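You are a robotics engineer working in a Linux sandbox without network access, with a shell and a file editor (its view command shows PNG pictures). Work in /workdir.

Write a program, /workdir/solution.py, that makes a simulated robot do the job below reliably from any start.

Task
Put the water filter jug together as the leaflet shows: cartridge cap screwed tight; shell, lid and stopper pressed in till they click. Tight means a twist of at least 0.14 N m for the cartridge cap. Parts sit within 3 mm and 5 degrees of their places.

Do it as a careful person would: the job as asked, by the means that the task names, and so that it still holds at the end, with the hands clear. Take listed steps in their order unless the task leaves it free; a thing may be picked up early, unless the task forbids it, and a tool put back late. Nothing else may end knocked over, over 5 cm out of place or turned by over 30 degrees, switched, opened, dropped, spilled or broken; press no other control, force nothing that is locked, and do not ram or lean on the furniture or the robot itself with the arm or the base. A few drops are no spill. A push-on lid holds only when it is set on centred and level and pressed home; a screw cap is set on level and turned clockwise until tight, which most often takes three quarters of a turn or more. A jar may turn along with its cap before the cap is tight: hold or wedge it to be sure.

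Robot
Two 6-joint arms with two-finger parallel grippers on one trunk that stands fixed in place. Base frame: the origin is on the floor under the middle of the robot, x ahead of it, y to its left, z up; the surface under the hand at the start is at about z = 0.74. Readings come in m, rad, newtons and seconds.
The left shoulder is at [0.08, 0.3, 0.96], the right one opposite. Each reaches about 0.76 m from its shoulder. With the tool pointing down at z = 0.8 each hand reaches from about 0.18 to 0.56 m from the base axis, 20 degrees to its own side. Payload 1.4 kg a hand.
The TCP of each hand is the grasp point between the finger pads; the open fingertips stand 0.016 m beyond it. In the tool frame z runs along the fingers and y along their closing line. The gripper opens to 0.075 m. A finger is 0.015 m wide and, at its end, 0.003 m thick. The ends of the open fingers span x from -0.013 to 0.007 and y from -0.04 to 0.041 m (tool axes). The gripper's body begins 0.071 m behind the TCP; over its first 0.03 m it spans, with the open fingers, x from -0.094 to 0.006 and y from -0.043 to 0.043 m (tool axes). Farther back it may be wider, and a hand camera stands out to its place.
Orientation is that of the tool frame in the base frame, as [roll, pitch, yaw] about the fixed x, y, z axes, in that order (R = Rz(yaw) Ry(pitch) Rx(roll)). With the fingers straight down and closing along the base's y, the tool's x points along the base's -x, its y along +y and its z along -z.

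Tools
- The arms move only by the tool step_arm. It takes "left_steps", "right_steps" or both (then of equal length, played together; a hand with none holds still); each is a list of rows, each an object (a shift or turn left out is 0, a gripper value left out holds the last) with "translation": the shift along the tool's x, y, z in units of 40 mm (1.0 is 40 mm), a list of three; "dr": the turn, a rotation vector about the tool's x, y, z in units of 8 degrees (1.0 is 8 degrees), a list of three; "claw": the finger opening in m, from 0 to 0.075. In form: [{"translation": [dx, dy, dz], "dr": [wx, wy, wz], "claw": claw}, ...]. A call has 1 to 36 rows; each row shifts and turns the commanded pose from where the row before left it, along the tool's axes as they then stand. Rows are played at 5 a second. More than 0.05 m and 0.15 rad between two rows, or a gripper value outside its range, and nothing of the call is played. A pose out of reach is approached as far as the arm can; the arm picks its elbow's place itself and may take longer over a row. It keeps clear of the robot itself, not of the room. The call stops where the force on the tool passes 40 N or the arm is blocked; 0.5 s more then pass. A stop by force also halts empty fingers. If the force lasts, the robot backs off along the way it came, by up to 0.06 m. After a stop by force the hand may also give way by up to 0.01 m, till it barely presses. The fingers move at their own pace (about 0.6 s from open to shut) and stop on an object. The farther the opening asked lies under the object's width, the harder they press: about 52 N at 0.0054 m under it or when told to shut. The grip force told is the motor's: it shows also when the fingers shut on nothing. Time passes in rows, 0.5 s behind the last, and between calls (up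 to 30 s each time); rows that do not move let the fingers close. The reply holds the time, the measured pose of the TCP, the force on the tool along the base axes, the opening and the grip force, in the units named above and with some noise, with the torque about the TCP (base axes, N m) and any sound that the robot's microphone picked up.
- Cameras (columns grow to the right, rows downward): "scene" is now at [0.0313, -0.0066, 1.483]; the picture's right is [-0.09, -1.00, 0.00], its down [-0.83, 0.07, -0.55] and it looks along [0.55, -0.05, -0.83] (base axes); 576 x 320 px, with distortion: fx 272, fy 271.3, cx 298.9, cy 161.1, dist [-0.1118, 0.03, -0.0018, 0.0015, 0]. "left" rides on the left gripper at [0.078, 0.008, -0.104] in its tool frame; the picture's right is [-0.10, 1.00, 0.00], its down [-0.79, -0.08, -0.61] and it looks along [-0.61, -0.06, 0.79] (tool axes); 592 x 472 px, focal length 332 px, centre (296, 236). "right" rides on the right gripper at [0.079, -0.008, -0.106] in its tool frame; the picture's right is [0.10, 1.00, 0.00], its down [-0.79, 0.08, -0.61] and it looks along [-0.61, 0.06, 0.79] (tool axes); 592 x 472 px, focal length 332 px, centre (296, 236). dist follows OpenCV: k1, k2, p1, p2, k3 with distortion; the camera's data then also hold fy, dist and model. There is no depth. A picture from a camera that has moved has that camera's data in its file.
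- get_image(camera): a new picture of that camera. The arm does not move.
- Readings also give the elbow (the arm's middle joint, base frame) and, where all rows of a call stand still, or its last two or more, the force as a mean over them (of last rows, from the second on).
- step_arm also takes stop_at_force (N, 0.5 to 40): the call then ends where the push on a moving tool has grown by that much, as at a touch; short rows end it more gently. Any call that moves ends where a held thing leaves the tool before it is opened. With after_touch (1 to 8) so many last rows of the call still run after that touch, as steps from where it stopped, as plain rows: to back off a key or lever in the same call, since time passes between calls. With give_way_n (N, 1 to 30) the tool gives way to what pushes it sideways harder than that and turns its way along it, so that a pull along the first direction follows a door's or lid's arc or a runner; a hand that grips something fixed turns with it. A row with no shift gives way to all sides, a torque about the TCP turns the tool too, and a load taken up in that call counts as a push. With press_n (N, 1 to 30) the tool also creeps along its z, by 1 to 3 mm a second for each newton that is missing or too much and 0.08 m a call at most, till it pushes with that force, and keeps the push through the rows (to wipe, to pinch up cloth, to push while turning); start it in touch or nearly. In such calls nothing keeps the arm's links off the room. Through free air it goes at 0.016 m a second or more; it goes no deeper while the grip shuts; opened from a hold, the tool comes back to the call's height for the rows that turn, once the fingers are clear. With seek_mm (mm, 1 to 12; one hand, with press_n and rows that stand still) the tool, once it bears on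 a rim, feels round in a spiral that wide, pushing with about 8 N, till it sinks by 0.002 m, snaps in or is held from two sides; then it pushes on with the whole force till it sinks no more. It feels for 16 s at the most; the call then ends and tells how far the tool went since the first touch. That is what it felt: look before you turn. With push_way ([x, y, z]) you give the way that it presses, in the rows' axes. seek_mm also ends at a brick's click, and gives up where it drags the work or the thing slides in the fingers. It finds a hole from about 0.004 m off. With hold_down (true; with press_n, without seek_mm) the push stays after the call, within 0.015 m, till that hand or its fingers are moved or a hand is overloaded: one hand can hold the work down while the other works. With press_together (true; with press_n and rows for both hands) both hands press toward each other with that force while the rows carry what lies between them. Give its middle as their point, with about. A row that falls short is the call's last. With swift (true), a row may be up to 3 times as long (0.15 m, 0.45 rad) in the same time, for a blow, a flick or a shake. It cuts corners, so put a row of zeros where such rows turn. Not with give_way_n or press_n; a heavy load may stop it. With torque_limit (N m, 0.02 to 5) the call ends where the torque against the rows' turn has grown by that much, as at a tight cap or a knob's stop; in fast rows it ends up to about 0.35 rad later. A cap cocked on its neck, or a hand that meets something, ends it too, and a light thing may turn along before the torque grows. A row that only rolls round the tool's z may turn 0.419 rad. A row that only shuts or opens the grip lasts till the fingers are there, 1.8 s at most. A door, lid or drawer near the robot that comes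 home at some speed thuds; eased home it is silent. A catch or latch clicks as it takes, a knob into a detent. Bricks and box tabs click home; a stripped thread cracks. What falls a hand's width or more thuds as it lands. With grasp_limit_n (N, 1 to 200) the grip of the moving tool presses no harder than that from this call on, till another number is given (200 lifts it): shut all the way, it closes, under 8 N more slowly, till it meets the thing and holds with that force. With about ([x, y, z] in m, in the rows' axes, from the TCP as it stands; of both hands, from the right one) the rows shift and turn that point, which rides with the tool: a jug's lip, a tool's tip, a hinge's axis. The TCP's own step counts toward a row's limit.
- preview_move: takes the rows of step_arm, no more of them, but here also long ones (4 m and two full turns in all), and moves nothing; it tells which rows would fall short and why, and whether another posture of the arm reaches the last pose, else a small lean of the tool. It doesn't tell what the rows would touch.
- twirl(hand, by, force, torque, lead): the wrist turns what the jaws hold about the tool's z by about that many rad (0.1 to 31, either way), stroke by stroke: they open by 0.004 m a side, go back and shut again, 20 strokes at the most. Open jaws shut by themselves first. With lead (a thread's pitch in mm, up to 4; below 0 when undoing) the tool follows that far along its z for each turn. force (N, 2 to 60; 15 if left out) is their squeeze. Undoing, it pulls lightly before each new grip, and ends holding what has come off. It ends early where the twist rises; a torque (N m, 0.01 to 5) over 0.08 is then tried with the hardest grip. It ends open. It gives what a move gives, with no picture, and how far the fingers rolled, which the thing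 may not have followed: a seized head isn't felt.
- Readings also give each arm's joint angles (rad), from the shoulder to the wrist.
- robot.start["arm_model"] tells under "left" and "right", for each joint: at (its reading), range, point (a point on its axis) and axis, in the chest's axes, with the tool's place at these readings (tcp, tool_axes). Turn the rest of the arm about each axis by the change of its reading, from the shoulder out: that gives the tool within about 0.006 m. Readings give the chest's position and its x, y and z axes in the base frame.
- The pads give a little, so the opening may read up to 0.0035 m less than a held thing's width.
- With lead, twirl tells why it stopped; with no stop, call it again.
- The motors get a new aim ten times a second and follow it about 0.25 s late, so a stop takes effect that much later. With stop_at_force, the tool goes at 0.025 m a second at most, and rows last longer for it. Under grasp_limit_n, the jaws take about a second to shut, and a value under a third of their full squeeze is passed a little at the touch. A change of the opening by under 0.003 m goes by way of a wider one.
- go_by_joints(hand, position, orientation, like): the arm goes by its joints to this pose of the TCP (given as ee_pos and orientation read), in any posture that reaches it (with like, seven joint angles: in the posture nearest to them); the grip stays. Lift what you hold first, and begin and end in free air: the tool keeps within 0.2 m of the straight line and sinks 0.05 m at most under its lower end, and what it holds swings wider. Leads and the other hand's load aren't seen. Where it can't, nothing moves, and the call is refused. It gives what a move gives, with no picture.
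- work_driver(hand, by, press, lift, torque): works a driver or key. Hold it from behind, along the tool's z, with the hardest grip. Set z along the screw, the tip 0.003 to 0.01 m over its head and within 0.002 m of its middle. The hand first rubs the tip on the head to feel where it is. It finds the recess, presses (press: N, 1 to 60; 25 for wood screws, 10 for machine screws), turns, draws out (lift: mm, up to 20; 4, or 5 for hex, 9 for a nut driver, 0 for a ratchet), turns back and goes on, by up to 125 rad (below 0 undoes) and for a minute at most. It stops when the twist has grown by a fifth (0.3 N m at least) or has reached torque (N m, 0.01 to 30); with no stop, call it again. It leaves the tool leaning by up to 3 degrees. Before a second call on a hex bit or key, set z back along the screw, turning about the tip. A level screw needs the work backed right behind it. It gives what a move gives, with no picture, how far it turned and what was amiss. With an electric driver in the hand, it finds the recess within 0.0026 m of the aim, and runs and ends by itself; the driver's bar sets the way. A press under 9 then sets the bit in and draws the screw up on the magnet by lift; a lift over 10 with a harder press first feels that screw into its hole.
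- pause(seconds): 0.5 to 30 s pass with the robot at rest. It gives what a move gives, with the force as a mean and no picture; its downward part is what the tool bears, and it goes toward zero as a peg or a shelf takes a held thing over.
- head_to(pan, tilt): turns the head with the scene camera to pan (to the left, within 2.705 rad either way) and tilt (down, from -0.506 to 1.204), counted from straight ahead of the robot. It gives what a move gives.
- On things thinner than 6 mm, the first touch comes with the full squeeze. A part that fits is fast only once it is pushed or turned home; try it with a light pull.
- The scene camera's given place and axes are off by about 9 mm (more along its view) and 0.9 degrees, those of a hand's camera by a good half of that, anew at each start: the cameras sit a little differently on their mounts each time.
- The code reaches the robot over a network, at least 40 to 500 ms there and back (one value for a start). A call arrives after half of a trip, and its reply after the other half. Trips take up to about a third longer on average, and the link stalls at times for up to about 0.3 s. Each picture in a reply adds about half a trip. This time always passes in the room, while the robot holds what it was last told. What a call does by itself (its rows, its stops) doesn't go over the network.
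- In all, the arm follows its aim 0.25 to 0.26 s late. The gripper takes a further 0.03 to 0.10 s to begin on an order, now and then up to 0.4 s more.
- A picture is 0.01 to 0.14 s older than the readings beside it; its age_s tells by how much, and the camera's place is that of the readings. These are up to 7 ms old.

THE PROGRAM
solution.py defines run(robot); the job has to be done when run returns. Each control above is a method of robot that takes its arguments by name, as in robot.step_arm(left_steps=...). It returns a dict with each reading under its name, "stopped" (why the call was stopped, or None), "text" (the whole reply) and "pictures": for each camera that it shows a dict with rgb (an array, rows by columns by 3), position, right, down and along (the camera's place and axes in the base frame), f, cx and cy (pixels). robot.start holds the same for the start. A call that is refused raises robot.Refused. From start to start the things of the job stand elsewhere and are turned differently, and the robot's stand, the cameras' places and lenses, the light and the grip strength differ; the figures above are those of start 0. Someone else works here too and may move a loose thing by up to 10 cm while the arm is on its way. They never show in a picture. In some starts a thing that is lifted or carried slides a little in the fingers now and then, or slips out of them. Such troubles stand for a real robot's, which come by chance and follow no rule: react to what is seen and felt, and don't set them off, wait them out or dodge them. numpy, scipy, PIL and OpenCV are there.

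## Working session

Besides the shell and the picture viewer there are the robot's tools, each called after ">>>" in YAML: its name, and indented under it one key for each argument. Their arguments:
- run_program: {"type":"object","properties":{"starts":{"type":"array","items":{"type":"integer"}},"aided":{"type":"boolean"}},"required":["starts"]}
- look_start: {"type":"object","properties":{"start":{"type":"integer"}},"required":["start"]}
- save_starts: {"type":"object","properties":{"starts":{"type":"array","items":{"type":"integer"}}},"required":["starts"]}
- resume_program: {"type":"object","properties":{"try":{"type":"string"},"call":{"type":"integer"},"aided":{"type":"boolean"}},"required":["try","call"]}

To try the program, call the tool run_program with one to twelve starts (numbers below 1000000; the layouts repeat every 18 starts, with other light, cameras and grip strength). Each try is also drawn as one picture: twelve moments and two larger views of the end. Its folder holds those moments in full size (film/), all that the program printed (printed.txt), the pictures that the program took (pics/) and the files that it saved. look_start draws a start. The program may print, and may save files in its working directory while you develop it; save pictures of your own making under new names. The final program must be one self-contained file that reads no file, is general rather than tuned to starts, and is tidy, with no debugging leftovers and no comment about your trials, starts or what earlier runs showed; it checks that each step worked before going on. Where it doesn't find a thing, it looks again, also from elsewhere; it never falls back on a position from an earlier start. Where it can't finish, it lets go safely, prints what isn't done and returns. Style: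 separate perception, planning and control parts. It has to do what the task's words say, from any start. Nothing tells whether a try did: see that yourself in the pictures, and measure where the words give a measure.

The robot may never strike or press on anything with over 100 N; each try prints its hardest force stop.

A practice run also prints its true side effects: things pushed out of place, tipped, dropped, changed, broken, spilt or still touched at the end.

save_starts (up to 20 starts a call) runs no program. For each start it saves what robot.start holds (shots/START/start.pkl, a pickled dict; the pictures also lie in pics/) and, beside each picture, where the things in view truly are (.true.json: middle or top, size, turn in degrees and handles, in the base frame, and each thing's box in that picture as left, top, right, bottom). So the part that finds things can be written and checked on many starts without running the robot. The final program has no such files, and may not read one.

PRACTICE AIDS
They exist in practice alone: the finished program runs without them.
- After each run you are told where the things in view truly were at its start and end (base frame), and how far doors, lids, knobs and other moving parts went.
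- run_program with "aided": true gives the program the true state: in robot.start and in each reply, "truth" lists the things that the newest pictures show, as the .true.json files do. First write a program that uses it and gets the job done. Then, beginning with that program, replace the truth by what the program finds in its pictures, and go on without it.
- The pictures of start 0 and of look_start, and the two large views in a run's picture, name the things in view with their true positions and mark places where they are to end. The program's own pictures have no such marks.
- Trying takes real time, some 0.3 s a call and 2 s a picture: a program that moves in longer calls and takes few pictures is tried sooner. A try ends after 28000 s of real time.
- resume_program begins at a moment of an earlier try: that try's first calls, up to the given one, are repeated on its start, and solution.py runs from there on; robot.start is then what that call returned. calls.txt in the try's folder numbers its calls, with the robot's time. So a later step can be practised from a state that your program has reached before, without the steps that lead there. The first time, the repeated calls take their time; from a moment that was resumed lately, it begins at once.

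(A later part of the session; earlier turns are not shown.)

```bash
cd /workdir && cat > solution.py <<'E'
import numpy as np, time, pickle
from scipy.spatial.transform import Rotation as Rot
def pose(r,h): return np.array(r[h+'_ee_pos']), Rot.from_euler('xyz',r[h+'_orientation']).as_matrix()
def rows(p0,R0,p1,R1,claw=None,ds=0.03,da=0.12):
    rv=Rot.from_matrix(R0.T@R1).as_rotvec()
    n=max(1,int(np.ceil(max(np.linalg.norm(p1-p0)/ds,np.linalg.norm(rv)/da))))
    out=[];R=R0
    for i in range(n):
        d={'translation':list(R.T@(p1-p0)/n/0.04),'dr':list(np.degrees(rv)/n/8)}
        if claw is not None: d['claw']=claw
        out.append(d); R=R@Rot.from_rotvec(rv/n).as_matrix()
    return out
def tool(yaw,tilt):
    return Rot.from_euler('z',yaw,degrees=True).as_matrix()@Rot.from_euler('y',-tilt,degrees=True).as_matrix()@np.diag([-1.,1,-1])
def run(robot):
    r=robot.start
    print([a for a in dir(robot) if not a.startswith('_')])
    print(r.get('truth'))
    cmd={h:pose(r,h) for h in ('left','right')}
    def go(h,p,R):
        t=time.time()
        r=robot.step_arm(**{h+'_steps':rows(*cmd[h],np.array(p),R)})
        cmd[h]=(np.array(p),R)
        q,Q=pose(r,h)
        print(h,p,'err',(q-p).round(4),np.degrees(Rot.from_matrix(Q@R.T).as_rotvec()).round(2),r['stopped'],list(r['pictures']),round(time.time()-t,2),r['time'])
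        return r
    r=go('left',[0.42,0.3,1.0],tool(0,30))
    print(r['text']); print(r.keys())
    r=go('left',[0.66,0.2,0.95],tool(15,25))
    r=robot.get_image(camera='left'); print(r['text']); print(r.keys())
    r=go('left',[0.72,0.28,0.96],tool(15,25))
    r=robot.get_image(camera='left')
    r=go('left',[0.74,0.10,0.96],tool(0,35))
    r=robot.get_image(camera='left')
    print(robot.preview_move(left_steps=[{'translation':[0,0,10]}])['text'])
    r=go('left',[0.42,0.3,1.05],tool(0,35))
    r=go('right',[0.42,-0.2,1.0],tool(30,30))
    r=go('right',[0.44,0.05,0.99],tool(45,30))
    r=robot.get_image(camera='right')
    r=robot.pause(seconds=1); print(r['text'])
    r=robot.head_to(pan=0.1,tilt=0.9); print(r['text'],list(r['pictures']))
E
```

```text
(no output)
```

>>> run_program:
  starts: [0]
  aided: true

```text
start 0: the program ran to its end; ended at 23 s after 14 calls; force stops 0; side effects: none; picture: runs/003_start0/film.png
truly, at the start (base frame, m): filter tank middle [0.462, 0.239, 0.792], turned 175.0 degrees; carbon block middle [0.373, -0.276, 0.771], turned 171.0 degrees; filter screen middle [0.58, -0.069, 0.75], turned 124.0 degrees; cartridge shell middle [0.598, 0.028, 0.777], turned 41.0 degrees; cartridge cap middle [0.363, -0.081, 0.769], turned 75.0 degrees; tank lid middle [0.499, 0.416, 0.77], turned -107.0 degrees; filler stopper middle [0.297, 0.349, 0.754], turned -112.0 degrees; filter jug middle [0.442, 0.065, 0.841], turned -90.0 degrees; filter board middle [0.442, 0.09, 0.748], turned -90.0 degrees; red napkin middle [0.703, 0.562, 0.775], its own corners [[0.661, 0.551, 0.753], [0.752, 0.497, 0.746], [0.83, 0.563, 0.763], [0.657, 0.668, 0.745]], 40% lying open
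truly, at the end (base frame, m): filter tank middle [0.462, 0.239, 0.792], turned 175.0 degrees; filter screen middle [0.58, -0.069, 0.75], turned 124.0 degrees; cartridge shell middle [0.598, 0.028, 0.777], turned 41.0 degrees; cartridge cap middle [0.363, -0.081, 0.769], turned 75.0 degrees; tank lid middle [0.499, 0.416, 0.77], turned -107.0 degrees; filler stopper middle [0.297, 0.349, 0.754], turned -112.0 degrees; filter jug middle [0.442, 0.065, 0.841], turned -90.0 degrees; filter board middle [0.442, 0.09, 0.748], turned -90.0 degrees; filter leaflet middle [0.822, 0.114, 0.873], turned -71.0 degrees
lbow', "left joints allow a turn about the tool's z of", 'chest position', 'chest axes', 'head pan, tilt', 'truth', 'pictures'])
left [0.66, 0.2, 0.95] err [-0.0626  0.027   0.0137] [ 0.13 -1.6  -4.02] None [] 3.07 4.0
taken
dict_keys(['stopped', 'text', 'taken', 'truth', 'pictures'])
left [0.72, 0.28, 0.96] err [-0.1223 -0.0513  0.0054] [ 0.15 -1.71 -3.91] None [] 1.76 5.7
left [0.74, 0.1, 0.96] err [-0.142   0.0006  0.0044] [-0.55  1.19  0.06] None [] 3.37 8.8
left hand would fall short: row 1 (row 1: the arm can't take that pose from this posture; short by 0.38 m and 0.0 rad; no clear posture reaches the last pose from here)
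left [0.42, 0.3, 1.05] err [-0.1391 -0.0008  0.0061] [-0.08  0.79  0.5 ] None [] 4.72 13.2
right [0.42, -0.2, 1.0] err [-0.0005 -0.0025 -0.0023] [-0.15  0.62 -0.41] None [] 2.48 15.5
right [0.44, 0.05, 0.99] err [-0.0005  0.0001  0.0004] [ 0.27 -0.16 -0.06] None [] 2.48 18.2
time: 20.6
left_ee_pos: [0.2808, 0.2994, 1.0558]
left_orientation: [-3.14, 0.595, -3.133]
left_ft_force: [0.8, -1.0, 0.3]
left_mean force: [0.41, -0.72, 0.55]
left_wrist_torque: [0.01, -0.02, 0.02]
left_grip_width: 0.0749
left_finger_force: 0.0
left_joint angles: [0.005, -0.525, 0.0, 1.967, 1.105, 1.578, 0.012]
left_elbow: [-0.053, 0.3012, 1.188]
right_ee_pos: [0.4396, 0.0501, 0.9907]
right_orientation: [3.14, 0.529, -2.358]
right_ft_force: [-2.3, -2.0, -1.3]
right_mean force: [-1.85, -2.01, -1.13]
right_wrist_torque: [0.0, -0.04, 0.0]
right_grip_width: 0.0749
right_finger_force: 0.0
right_joint angles: [0.742, 0.684, 0.0, 0.902, 1.025, 1.548, -0.037]
right_elbow: [0.198, -0.174, 1.1641]
chest position: [0.0002, 0.0001, 0.96]
chest axes: [[1.0, 0.0, 0.0], [0.0, 1.0, 0.0], [0.0, 0.0, 1.0]]
head pan, tilt: [-0.086, 0.986]
time: 22.2
left_ee_pos: [0.2808, 0.2994, 1.0558]
left_orientation: [-3.14, 0.595, -3.133]
left_ft_force: [0.1, 0.2, 0.6]
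left_wrist_torque: [0.03, 0.0, 0.04]
left_grip_width: 0.0749
left_finger_force: 0.1
left_joint angles: [0.005, -0.525, 0.0, 1.967, 1.105, 1.578, 0.012]
left_elbow: [-0.053, 0.3012, 1.188]
right_ee_pos: [0.4396, 0.0502, 0.9908]
right_orientation: [3.14, 0.529, -2.358]
right_ft_force: [-2.5, -2.1, -0.4]
right_wrist_torque: [0.02, -0.02, 0.02]
right_grip_width: 0.0749
right_finger_force: 0.1
right_joint angles: [0.742, 0.686, 0.0, 0.902, 1.025, 1.548, -0.037]
right_elbow: [0.198, -0.174, 1.1641]
chest position: [0.0002, 0.0001, 0.96]
chest axes: [[1.0, 0.0, 0.0], [0.0, 1.0, 0.0], [0.0, 0.0, 1.0]]
head pan, tilt: [0.098, 0.901] []
```

```bash
cd /workdir && ls runs/003_start0 runs/003_start0/*/; cut -c1-900 runs/003_start0/printed.txt | head -30; cat runs/003_start0/calls.txt | cut -c1-200
```

```text
runs/003_start0:
calls.txt
film
film.png
pics
printed.txt
solution.py

runs/003_start0/film/:
00_0s.png
01_0s.png
02_6s.png
03_6s.png
04_6s.png
05_13s.png
06_13s.png
07_19s.png
08_19s.png
09_19s.png
10_23s.png
11_23s.png

runs/003_start0/pics/:
000_left.json
000_left.png
000_right.json
000_right.png
000_scene.json
000_scene.png
003_left.json
003_left.png
006_left.json
006_left.png
008_left.json
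008_left.png
014_right.json
014_right.png
['Refused', 'start']
[{'name': 'filter tank', 'centre': [0.462, 0.239, 0.792], 'size': [0.134, 0.134, 0.072], 'yaw': 175.0, 'tilt': 0, 'foot_top_z': [0.756, 0.828]}, {'name': 'carbon block', 'centre': [0.373, -0.276, 0.771], 'size': [0.042, 0.042, 0.062], 'yaw': 171.0, 'tilt': 0, 'foot_top_z': [0.74, 0.802]}, {'name': 'filter screen', 'centre': [0.58, -0.069, 0.75], 'size': [0.042, 0.042, 0.02], 'yaw': 124.0, 'tilt': 0, 'foot_top_z': [0.74, 0.76]}, {'name': 'cartridge shell', 'centre': [0.598, 0.028, 0.777], 'size': [0.062, 0.062, 0.075], 'yaw': 41.0, 'tilt': 0, 'foot_top_z': [0.74, 0.815]}, {'name': 'cartridge cap', 'centre': [0.363, -0.081, 0.769], 'size': [0.059, 0.059, 0.026], 'yaw': 75.0, 'tilt': 0, 'foot_top_z': [0.756, 0.782]}, {'name': 'tank lid', 'centre': [0.499, 0.416, 0.77], 'size': [0.12, 0.12, 0.028], 'yaw': -107.0, 'tilt': 0, 'foot_top_z': [0.756, 0.784]}, {'name': 'filler stopper', 'centre': 
left [0.42, 0.3, 1.0] err [ 0.0016  0.0014 -0.0017] [0.28 0.26 0.07] None [] 1.81 1.7
time: 1.7
left_ee_pos: [0.4216, 0.3014, 0.9983]
left_orientation: [3.136, 0.519, 3.14]
left_ft_force: [1.3, 1.5, -1.4]
left_wrist_torque: [0.03, -0.03, -0.03]
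left_grip_width: 0.0749
left_finger_force: 0.1
left_joint angles: [-0.002, 0.035, 0.0, 1.758, 0.833, 1.576, -0.002]
left_elbow: [0.089, 0.2999, 1.2241]
right_ee_pos: [0.3991, -0.2999, 0.8836]
right_orientation: [-3.136, 0.003, -3.136]
right_ft_force: [-0.1, 0.0, -0.2]
right_wrist_torque: [0.0, -0.03, 0.02]
right_grip_width: 0.0749
right_finger_force: 0.0
right_joint angles: [0.003, 0.473, 0.0, 1.625, 1.04, 1.576, -0.002]
right_elbow: [0.2, -0.299, 1.1951]
left joints allow a turn about the tool's z of: [2.094, -2.094]
chest position: [0.0002, 0.0001, 0.96]
chest axes: [[1.0, 0.0, 0.0], [0.0, 1.0, 0.0], [0.0, 0.0, 1.0]]
head pan, tilt: [-0.086, 0.986]
dict_keys(['stopped', 'text', 'time', 'left_ee_pos', 'left_orientation', 'left_ft_force', 'left_wrist_torque', 'left_grip_width', 'left_finger_force', 'left_joint angles', 'left_elbow', 'right_ee_pos', 'right_orientation', 'right_ft_force', 'right_wrist_torque', 'right_grip_width', 'right_finger_force', 'right_joint angles', 'right_elbow', "left joints allow a turn about the tool's z of", 'chest position', 'chest axes', 'head pan, tilt', 'truth', 'pictures'])
left [0.66, 0.2, 0.95] err [-0.0626  0.027   0.0137] [ 0.13 -1.6  -4.02] None [] 3.07 4.0
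taken
dict_keys(['stopped', 'text', 'taken', 'truth', 'pictures'])
left [0.72, 0.28, 0.96] err [-0.1223 -0.0513  0.0054] [ 0.15 -1.71 -3.91] None [] 1.76 5.7
left [0.74, 0.1, 0.96] err [-0.142   0.0006  0.0044] [-0.55  1.19  0.06] None [] 3.37 8.8
1 1.7 s step_arm
2 4.0 s step_arm
3 4.4 s get_image
4 5.7 s step_arm
5 6.2 s get_image
6 8.8 s step_arm
7 9.2 s get_image
8 9.8 s preview_move
9 13.2 s step_arm
10 15.5 s step_arm
11 18.2 s step_arm
12 18.6 s get_image
13 20.6 s pause
14 22.2 s head_to
```

View /workdir/runs/003_start0/film.png

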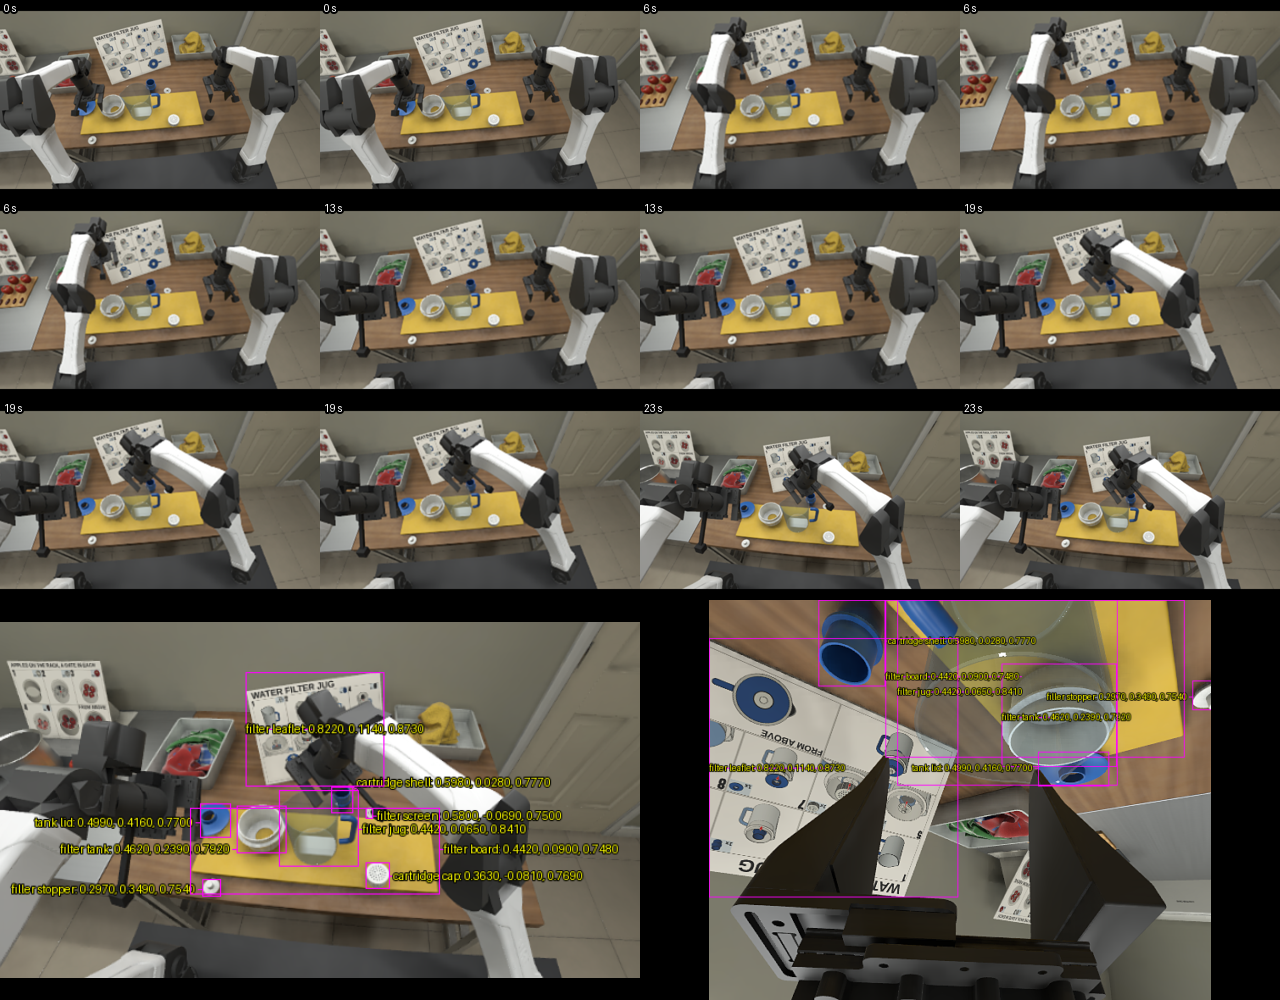

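```bash
cd /workdir && python3 -c "
import cv2,numpy as np
a=[cv2.imread(f'runs/003_start0/pics/{n}_left.png')[::-1,::-1] for n in ('006','008')]
cv2.imwrite('tmp/a.png',np.vstack([cv2.resize(x[100:],None,fx=2.4,fy=2.4,interpolation=cv2.INTER_CUBIC) for x in a]))"
```

```text
(no output)
```

View /workdir/tmp/a.png

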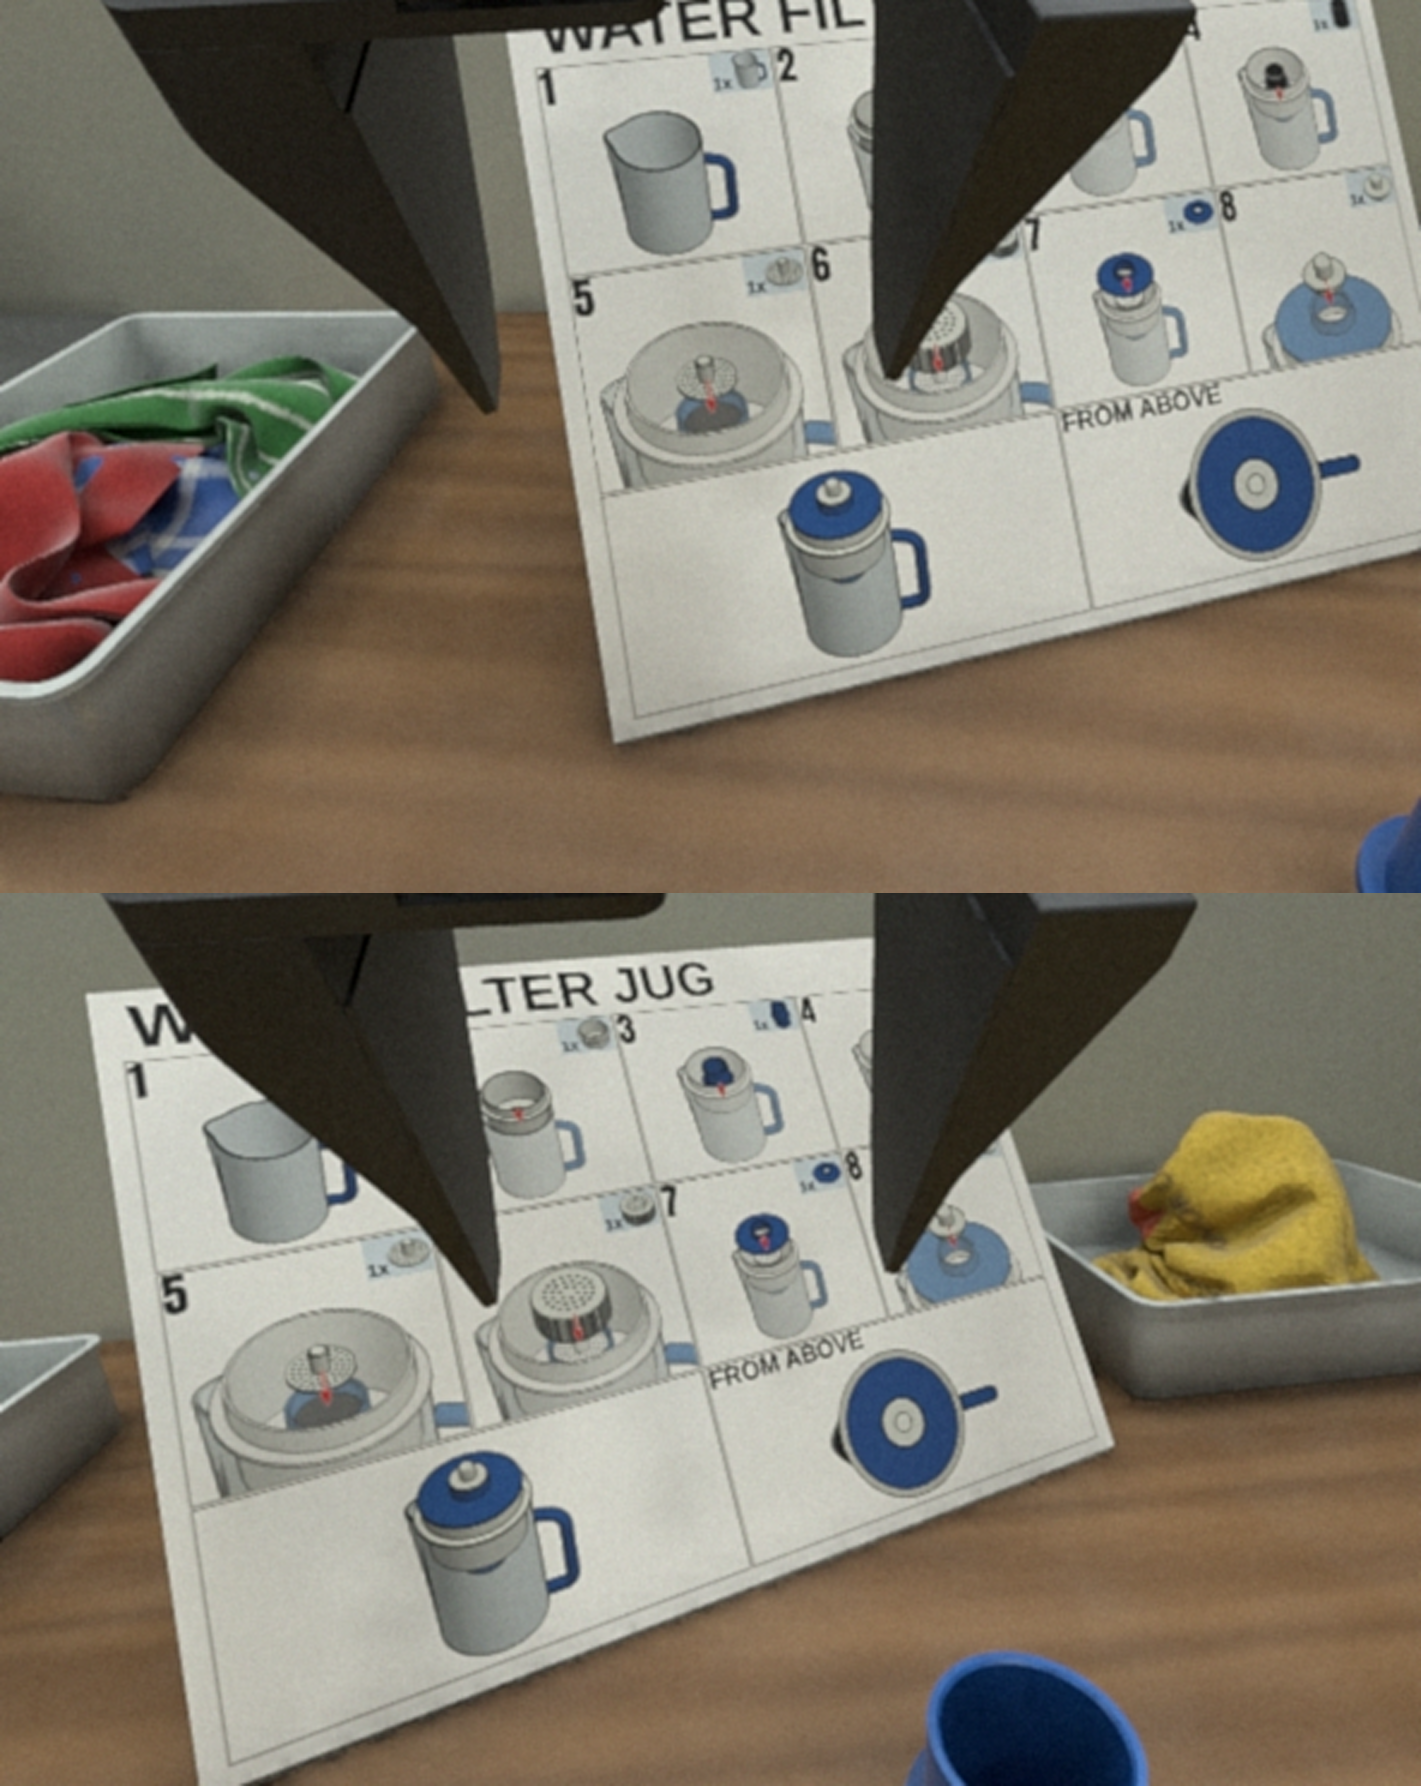

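```bash
cd /workdir && mkdir -p dev && cat > tmp/kin0.py <<'E'
import pickle,numpy as np
from scipy.spatial.transform import Rotation as Rot
np.set_printoptions(precision=4,suppress=True,linewidth=150)
def fk(m,q):
    R=np.eye(3);t=np.zeros(3);pts=[];ax=[]
    for a0,p,a,qi in zip(m['at'],m['point'],m['axis'],q):
        p=np.array(p);a=np.array(a,float)
        pts.append(R@p+t);ax.append(R@a)
        if not a.any(): continue
        Ri=Rot.from_rotvec(a/np.linalg.norm(a)*(qi-a0)).as_matrix()
        t=t+R@(p-Ri@p);R=R@Ri
    return R@np.array(m['tcp'])+t,R@np.array(m['tool_axes']).T,np.array(pts),np.array(ax)
for s in (0,6,12):
    d=pickle.load(open(f'shots/{s}/start.pkl','rb'))
    for h in ('left','right'):
        m=d['arm_model'][h]
        p,R,pts,ax=fk(m,[0,0,0,np.pi/2,np.pi/2,np.pi/2,0])
        print(s,h,p,R.ravel());print(pts.ravel()); 
        if s==0: print(ax.ravel())
E
python3 tmp/kin0.py
```

```text
0 left [0.281  0.3    0.0837] [-1.     -0.0001  0.     -0.0001  1.     -0.     -0.     -0.     -1.    ]
[ 0.06    0.3    -0.0409  0.08    0.2999  0.      0.08    0.2999  0.      0.08    0.3     0.264   0.325   0.3     0.324   0.3645  0.3     0.25
  0.325   0.3     0.2147]
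[ 0.  0. -1. -0.  1.  0.  0.  0.  0. -0.  1.  0. -0.  1.  0.  1.  0. -0. -0.  0.  1.]
0 right [ 0.281  -0.3     0.0838] [-1.      0.0001  0.0001  0.0001  1.     -0.0001 -0.0001 -0.0001 -1.    ]
[ 0.06   -0.3    -0.0409  0.08   -0.3     0.      0.08   -0.3     0.      0.08   -0.2999  0.264   0.325  -0.3     0.324   0.3645 -0.3     0.2501
  0.325  -0.3     0.2147]
[ 0.      0.      1.      0.      1.      0.      0.      0.      0.      0.      1.      0.      0.      1.     -0.     -1.      0.     -0.0001
  0.0001 -0.0001 -1.    ]
6 left [0.2809 0.3    0.0837] [-1.      0.     -0.0001  0.0001  1.      0.0001  0.      0.0001 -1.    ]
[ 0.06    0.3    -0.0409  0.08    0.3    -0.      0.08    0.3     0.      0.08    0.3     0.264   0.325   0.2999  0.324   0.3645  0.2999  0.25
  0.325   0.3     0.2147]
6 right [ 0.281  -0.3     0.0837] [-1.      0.     -0.0001  0.      1.      0.      0.0001  0.     -1.    ]
[ 0.06   -0.3    -0.0409  0.08   -0.2999  0.      0.08   -0.2999  0.      0.08   -0.3     0.264   0.325  -0.3     0.324   0.3645 -0.3     0.2499
  0.325  -0.3     0.2147]
12 left [0.281  0.2999 0.0837] [-1.     -0.     -0.0002  0.      1.     -0.0001  0.0002 -0.0001 -1.    ]
[ 0.06    0.3    -0.0409  0.08    0.2999  0.      0.08    0.2999  0.      0.0801  0.3     0.264   0.3251  0.3     0.324   0.3645  0.3     0.25
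  0.325   0.3     0.2147]
12 right [ 0.2809 -0.3     0.0837] [-1.     -0.     -0.0001 -0.      1.      0.0001  0.0001  0.0001 -1.    ]
[ 0.06   -0.3    -0.0409  0.08   -0.3    -0.      0.08   -0.3    -0.      0.08   -0.3     0.264   0.325  -0.3     0.324   0.3645 -0.3001  0.25
  0.3249 -0.3     0.2147]
```

```bash
cd /workdir && cat > dev/base0.py <<'E'
import numpy as np, time, pickle
from scipy.spatial.transform import Rotation as Rot
DOWN=np.diag([-1.,1,-1]); SIDE={'left':1,'right':-1}
def rx(a): c,s=np.cos(a),np.sin(a); return np.array([[1,0,0],[0,c,-s],[0,s,c]])
def ry(a): c,s=np.cos(a),np.sin(a); return np.array([[c,0,s],[0,1,0],[-s,0,c]])
def rz(a): c,s=np.cos(a),np.sin(a); return np.array([[c,-s,0],[s,c,0],[0,0,1]])
def tool(yaw,tilt): return rz(np.radians(yaw))@ry(-np.radians(tilt))@DOWN
LO=np.array([-2.5,-1.536,0.035,-1.536,-1.536,-2.059]);HI=np.array([2.5,2.059,3.054,1.536,1.536,2.059])
FA=np.hypot(.245,.06);FB=np.arctan2(.06,.245)
def ik(h,p,R):
    W=p-0.1663*R[:,2]-0.044*R[:,0]-np.array([.06,.3*SIDE[h],.96])
    a=np.arctan2(W[1],W[0]);M=rz(-a)@R@DOWN
    b=-np.arcsin(M[1,2]);pit=np.arctan2(M[0,2],M[2,2]);c=np.arctan2(M[1,0],M[1,1])
    r=np.hypot(W[0],W[1])-.02+.074*np.sin(pit);z=W[2]+.074*np.cos(pit)
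    k=(r*r+z*z-.264**2-FA**2)/(2*.264*FA)
    if abs(k)>1: return None,-1
    e=np.arccos(k);q2=np.arctan2(r,z)-np.arctan2(FA*np.sin(e),.264+FA*np.cos(e));q4=e+FB
    q=np.array([a,q2,q4,np.pi+pit-q2-q4,b,c])
    return q,min((q-LO).min(),(HI-q).min(),e-0.15)
def fk(h,q):
    a,q2,q4,q5,b,c=q;pit=q2+q4+q5-np.pi
    R=rz(a)@ry(pit)@rx(b)@rz(c)@DOWN
    W=np.array([.02,0,0])+ry(q2)@[0,0,.264]+ry(q2+q4-np.pi/2)@[.245,0,.06]+ry(pit)@[0,0,-.074]
    return np.array([.06,.3*SIDE[h],.96])+rz(a)@W+0.1663*R[:,2]+0.044*R[:,0],R
def canon(h,j): s=SIDE[h]; return np.array([-s*j[0],j[1],j[3],j[4],s*(j[5]-np.pi/2),s*j[6]])
def pose(r,h): return np.array(r[h+'_ee_pos']), Rot.from_euler('xyz',r[h+'_orientation']).as_matrix()
def rows(p0,R0,p1,R1,claw=None,ds=0.03,da=0.12):
    rv=Rot.from_matrix(R0.T@R1).as_rotvec()
    n=max(1,int(np.ceil(max(np.linalg.norm(p1-p0)/ds,np.linalg.norm(rv)/da))))
    out=[];R=R0
    for i in range(n):
        d={'translation':list(R.T@(p1-p0)/n/0.04),'dr':list(np.degrees(rv)/n/8)}
        if claw is not None: d['claw']=claw
        out.append(d); R=R@Rot.from_rotvec(rv/n).as_matrix()
    return out
E
cat > tmp/t.py <<'E'
exec(open('dev/base0.py').read())
np.set_printoptions(precision=3,suppress=True,linewidth=150)
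r={'right_ee_pos': [0.4396, 0.0502, 0.9908],'right_orientation': [3.14, 0.529, -2.358]}
print(ik('right',*pose(r,'right')),canon('right',[0.742, 0.686, 0.0, 0.902, 1.025, 1.548, -0.037]),fk('right',canon('right',[0.742, 0.686, 0.0, 0.902, 1.025, 1.548, -0.037]))[0])
rs=np.arange(.18,.70,.04)
print('tilt range   ',' '.join(f'{r:7.2f}' for r in rs))
for z in (.76,.8,.86,.92,.96,1.0,1.04,1.08):
    o=[]
    for r in rs:
        ok=[t for t in range(-40,91) if ik('left',np.array([.06+r,.3,z]),tool(0,t))[1]>0.08]
        o.append(f'{min(ok):3d}..{max(ok):2d}' if ok else '   -   ')
    print(f'z={z:.2f}       ',' '.join(o))
print('yaw range at z=.93')
for t in (0,10,20,25,30,35,40,45):
    o=[]
    for r in rs:
        ok=[y for y in range(0,120,2) if ik('left',np.array([.06+r,.3,.93]),tool(y,t))[1]>0.08]
        o.append(f'{min(ok):2d}..{max(ok):3d}' if ok else '   -   ')
    print(f't={t:2d}         ',' '.join(o))
E
python3 tmp/t.py
```

```text
(array([0.741, 0.687, 0.899, 1.027, 0.023, 0.037]), np.float64(0.5087233472805885)) [0.742 0.686 0.902 1.025 0.023 0.037] [0.439 0.051 0.99 ]
tilt range       0.18    0.22    0.26    0.30    0.34    0.38    0.42    0.46    0.50    0.54    0.58    0.62    0.66
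z=0.76        -40..24 -40..33 -40..43 -38..57 -30..61 -23..65 -15..69  -6..73   4..77  13..82  22..87  32..90  42..90
z=0.80        -40..29 -40..37 -40..45 -34..56 -27..66 -20..69 -13..73  -5..76   5..80  14..84  23..89  33..90  43..90
z=0.86        -40..44 -40..48 -33..53 -27..61 -21..72 -14..77  -8..80  -1..83   8..86  17..89  26..90  36..90  45..90
z=0.92        -31..59 -26..63 -22..66 -17..70 -12..78  -7..86  -1..88   5..90  13..90  22..90  31..90  40..90  49..90
z=0.96        -18..64 -15..75 -12..75  -9..78  -5..85   0..90   5..90  10..90  18..90  26..90  35..90  43..90  52..90
z=1.00         -3..69  -4..79  -3..84  -1..87   2..90   6..90  11..90  16..90  23..90  31..90  39..90  47..90  56..90
z=1.04         10..75   7..85   7..90   8..90  10..90  13..90  17..90  22..90  28..90  36..90  44..90  52..90  60..90
z=1.08         21..82  18..90  17..90  17..90  18..90  20..90  24..90  28..90  35..90  42..90  49..90  57..90  65..90
yaw range at z=.93
t= 0           0..118  0..118  0..118  0..118  0..118  0..118  0..118 88..118    -       -       -       -       -   
t=10           0..116  0..116  0..116  0..114  0..114  0..114  0..114  0.. 90    -       -       -       -       -   
t=20           0..106  0..108  0..108  0..108  0..108  0..108  0..104  0.. 88  0.. 64    -       -       -       -   
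t=25           0..102  0..104  0..104  0..104  0..106  0..106  0.. 98  0.. 86  0.. 70  0.. 32    -       -       -   
t=30           0.. 96  0.. 98  0..100  0..102  0..102  0..102  0.. 94  0.. 86  0.. 74  0.. 50    -       -       -   
t=35           0.. 90  0.. 94  0.. 96  0.. 98  0..100  0.. 98  0.. 92  0.. 84  0.. 74  0.. 58  0.. 32    -       -   
t=40           0.. 84  0.. 88  0.. 92  0.. 94  0.. 96  0.. 94  0.. 90  0.. 84  0.. 76  0.. 64  0.. 44  0..  0    -   
t=45           0.. 78  0.. 84  0.. 88  0.. 90  0.. 92  0.. 92  0.. 88  0.. 82  0.. 76  0.. 66  0.. 52  0.. 30    -   
```

```bash
cd /workdir && cat > dev/exp1.py <<'E'
def run(robot):
    np.set_printoptions(precision=4,suppress=True,linewidth=150)
    S={'r':robot.start}; shots=[]; T0=time.time()
    def go(h,p,yaw,tilt,claw=None):
        p=np.array(p);R=tool(yaw,tilt)
        if ik(h,p,R)[1]<0: print('unreach',p,yaw,tilt)
        S['r']=r=robot.step_arm(**{h+'_steps':rows(*pose(S['r'],h),p,R,claw)})
        q,Q=pose(r,h)
        print(h,p,'err',(q-p),np.degrees(Rot.from_matrix(Q@R.T).as_rotvec()).round(2),r['stopped'],r[h+'_ft_force'])
    def snap(h,name):
        S['r']=robot.pause(seconds=0.5)
        r=robot.get_image(camera=h); shots.append((name,h,r['pictures'][h],{k:v for k,v in S['r'].items() if k!='pictures'}))
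    h='right'
    for tr in [0,0,0,.025,.025,.025,.025,.025,.025,0,0,-.025,-.025,-.025,-.025,-.025,-.025,-.025,-.025,0,0]:
        S['r']=r=robot.step_arm(right_steps=[{'translation':[tr,tr,-tr]}])
        print(tr,r['time'],r['right_ee_pos'],r['right_joint angles'],r['right_ft_force'])
    go(h,[.335,-.28,.83],0,0);snap(h,'block')
    go(h,[.32,-.28,.79],0,35);snap(h,'block')
    go(h,[.32,-.28,.86],0,20)
    go(h,[.36,-.085,.84],35,-15);snap(h,'cap')
    go(h,[.35,-.09,.815],35,10);snap(h,'cap')
    go(h,[.32,-.112,.80],35,38);snap(h,'cap')
    go(h,[.36,-.15,.86],30,20)
    go(h,[.555,-.08,.80],24,22);snap(h,'screen')
    go(h,[.545,-.085,.79],24,40);snap(h,'screen')
    go(h,[.56,-.03,.82],50,42);snap(h,'shell')
    go(h,[.58,-.01,.86],50,45);snap(h,'shell')
    go(h,[.45,-.15,.90],40,30)
    go(h,[.30,-.05,.90],45,35);snap(h,'jug')
    go(h,[.36,.0,.98],45,15);snap(h,'jug')
    go(h,[.3,-.3,.95],0,0)
    h='left'
    go(h,[.297,.349,.80],10,-25);snap(h,'stopper')
    go(h,[.285,.347,.79],10,10);snap(h,'stopper')
    go(h,[.27,.345,.775],10,40);snap(h,'stopper')
    go(h,[.30,.35,.85],10,30)
    go(h,[.42,.40,.80],15,35);snap(h,'lid')
    go(h,[.48,.41,.84],15,15);snap(h,'lid')
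    go(h,[.52,.42,.88],15,5);snap(h,'lid')
    go(h,[.50,.24,.90],-8,2);snap(h,'tank')
    go(h,[.44,.245,.89],-8,20);snap(h,'tank')
    go(h,[.34,.26,.88],-8,35)
    go(h,[.34,.26,.82],-8,40);snap(h,'tank')
    go(h,[.33,.26,.79],-8,42);snap(h,'tank')
    go(h,[.30,.25,.98],-30,10);snap(h,'jug')
    go(h,[.44,.09,.99],-30,14);snap(h,'jug')
    for w in (.06,.04,.02,0.):
        go(h,[.44,.09,.99],-30,14,w);snap(h,'f')
    go(h,[.3,.3,.95],0,0)
    pickle.dump(shots,open('shots.pkl','wb'))
    print('wall',T0,time.time())
E
cat dev/base0.py dev/exp1.py > solution.py
```

```text
(no output)
```

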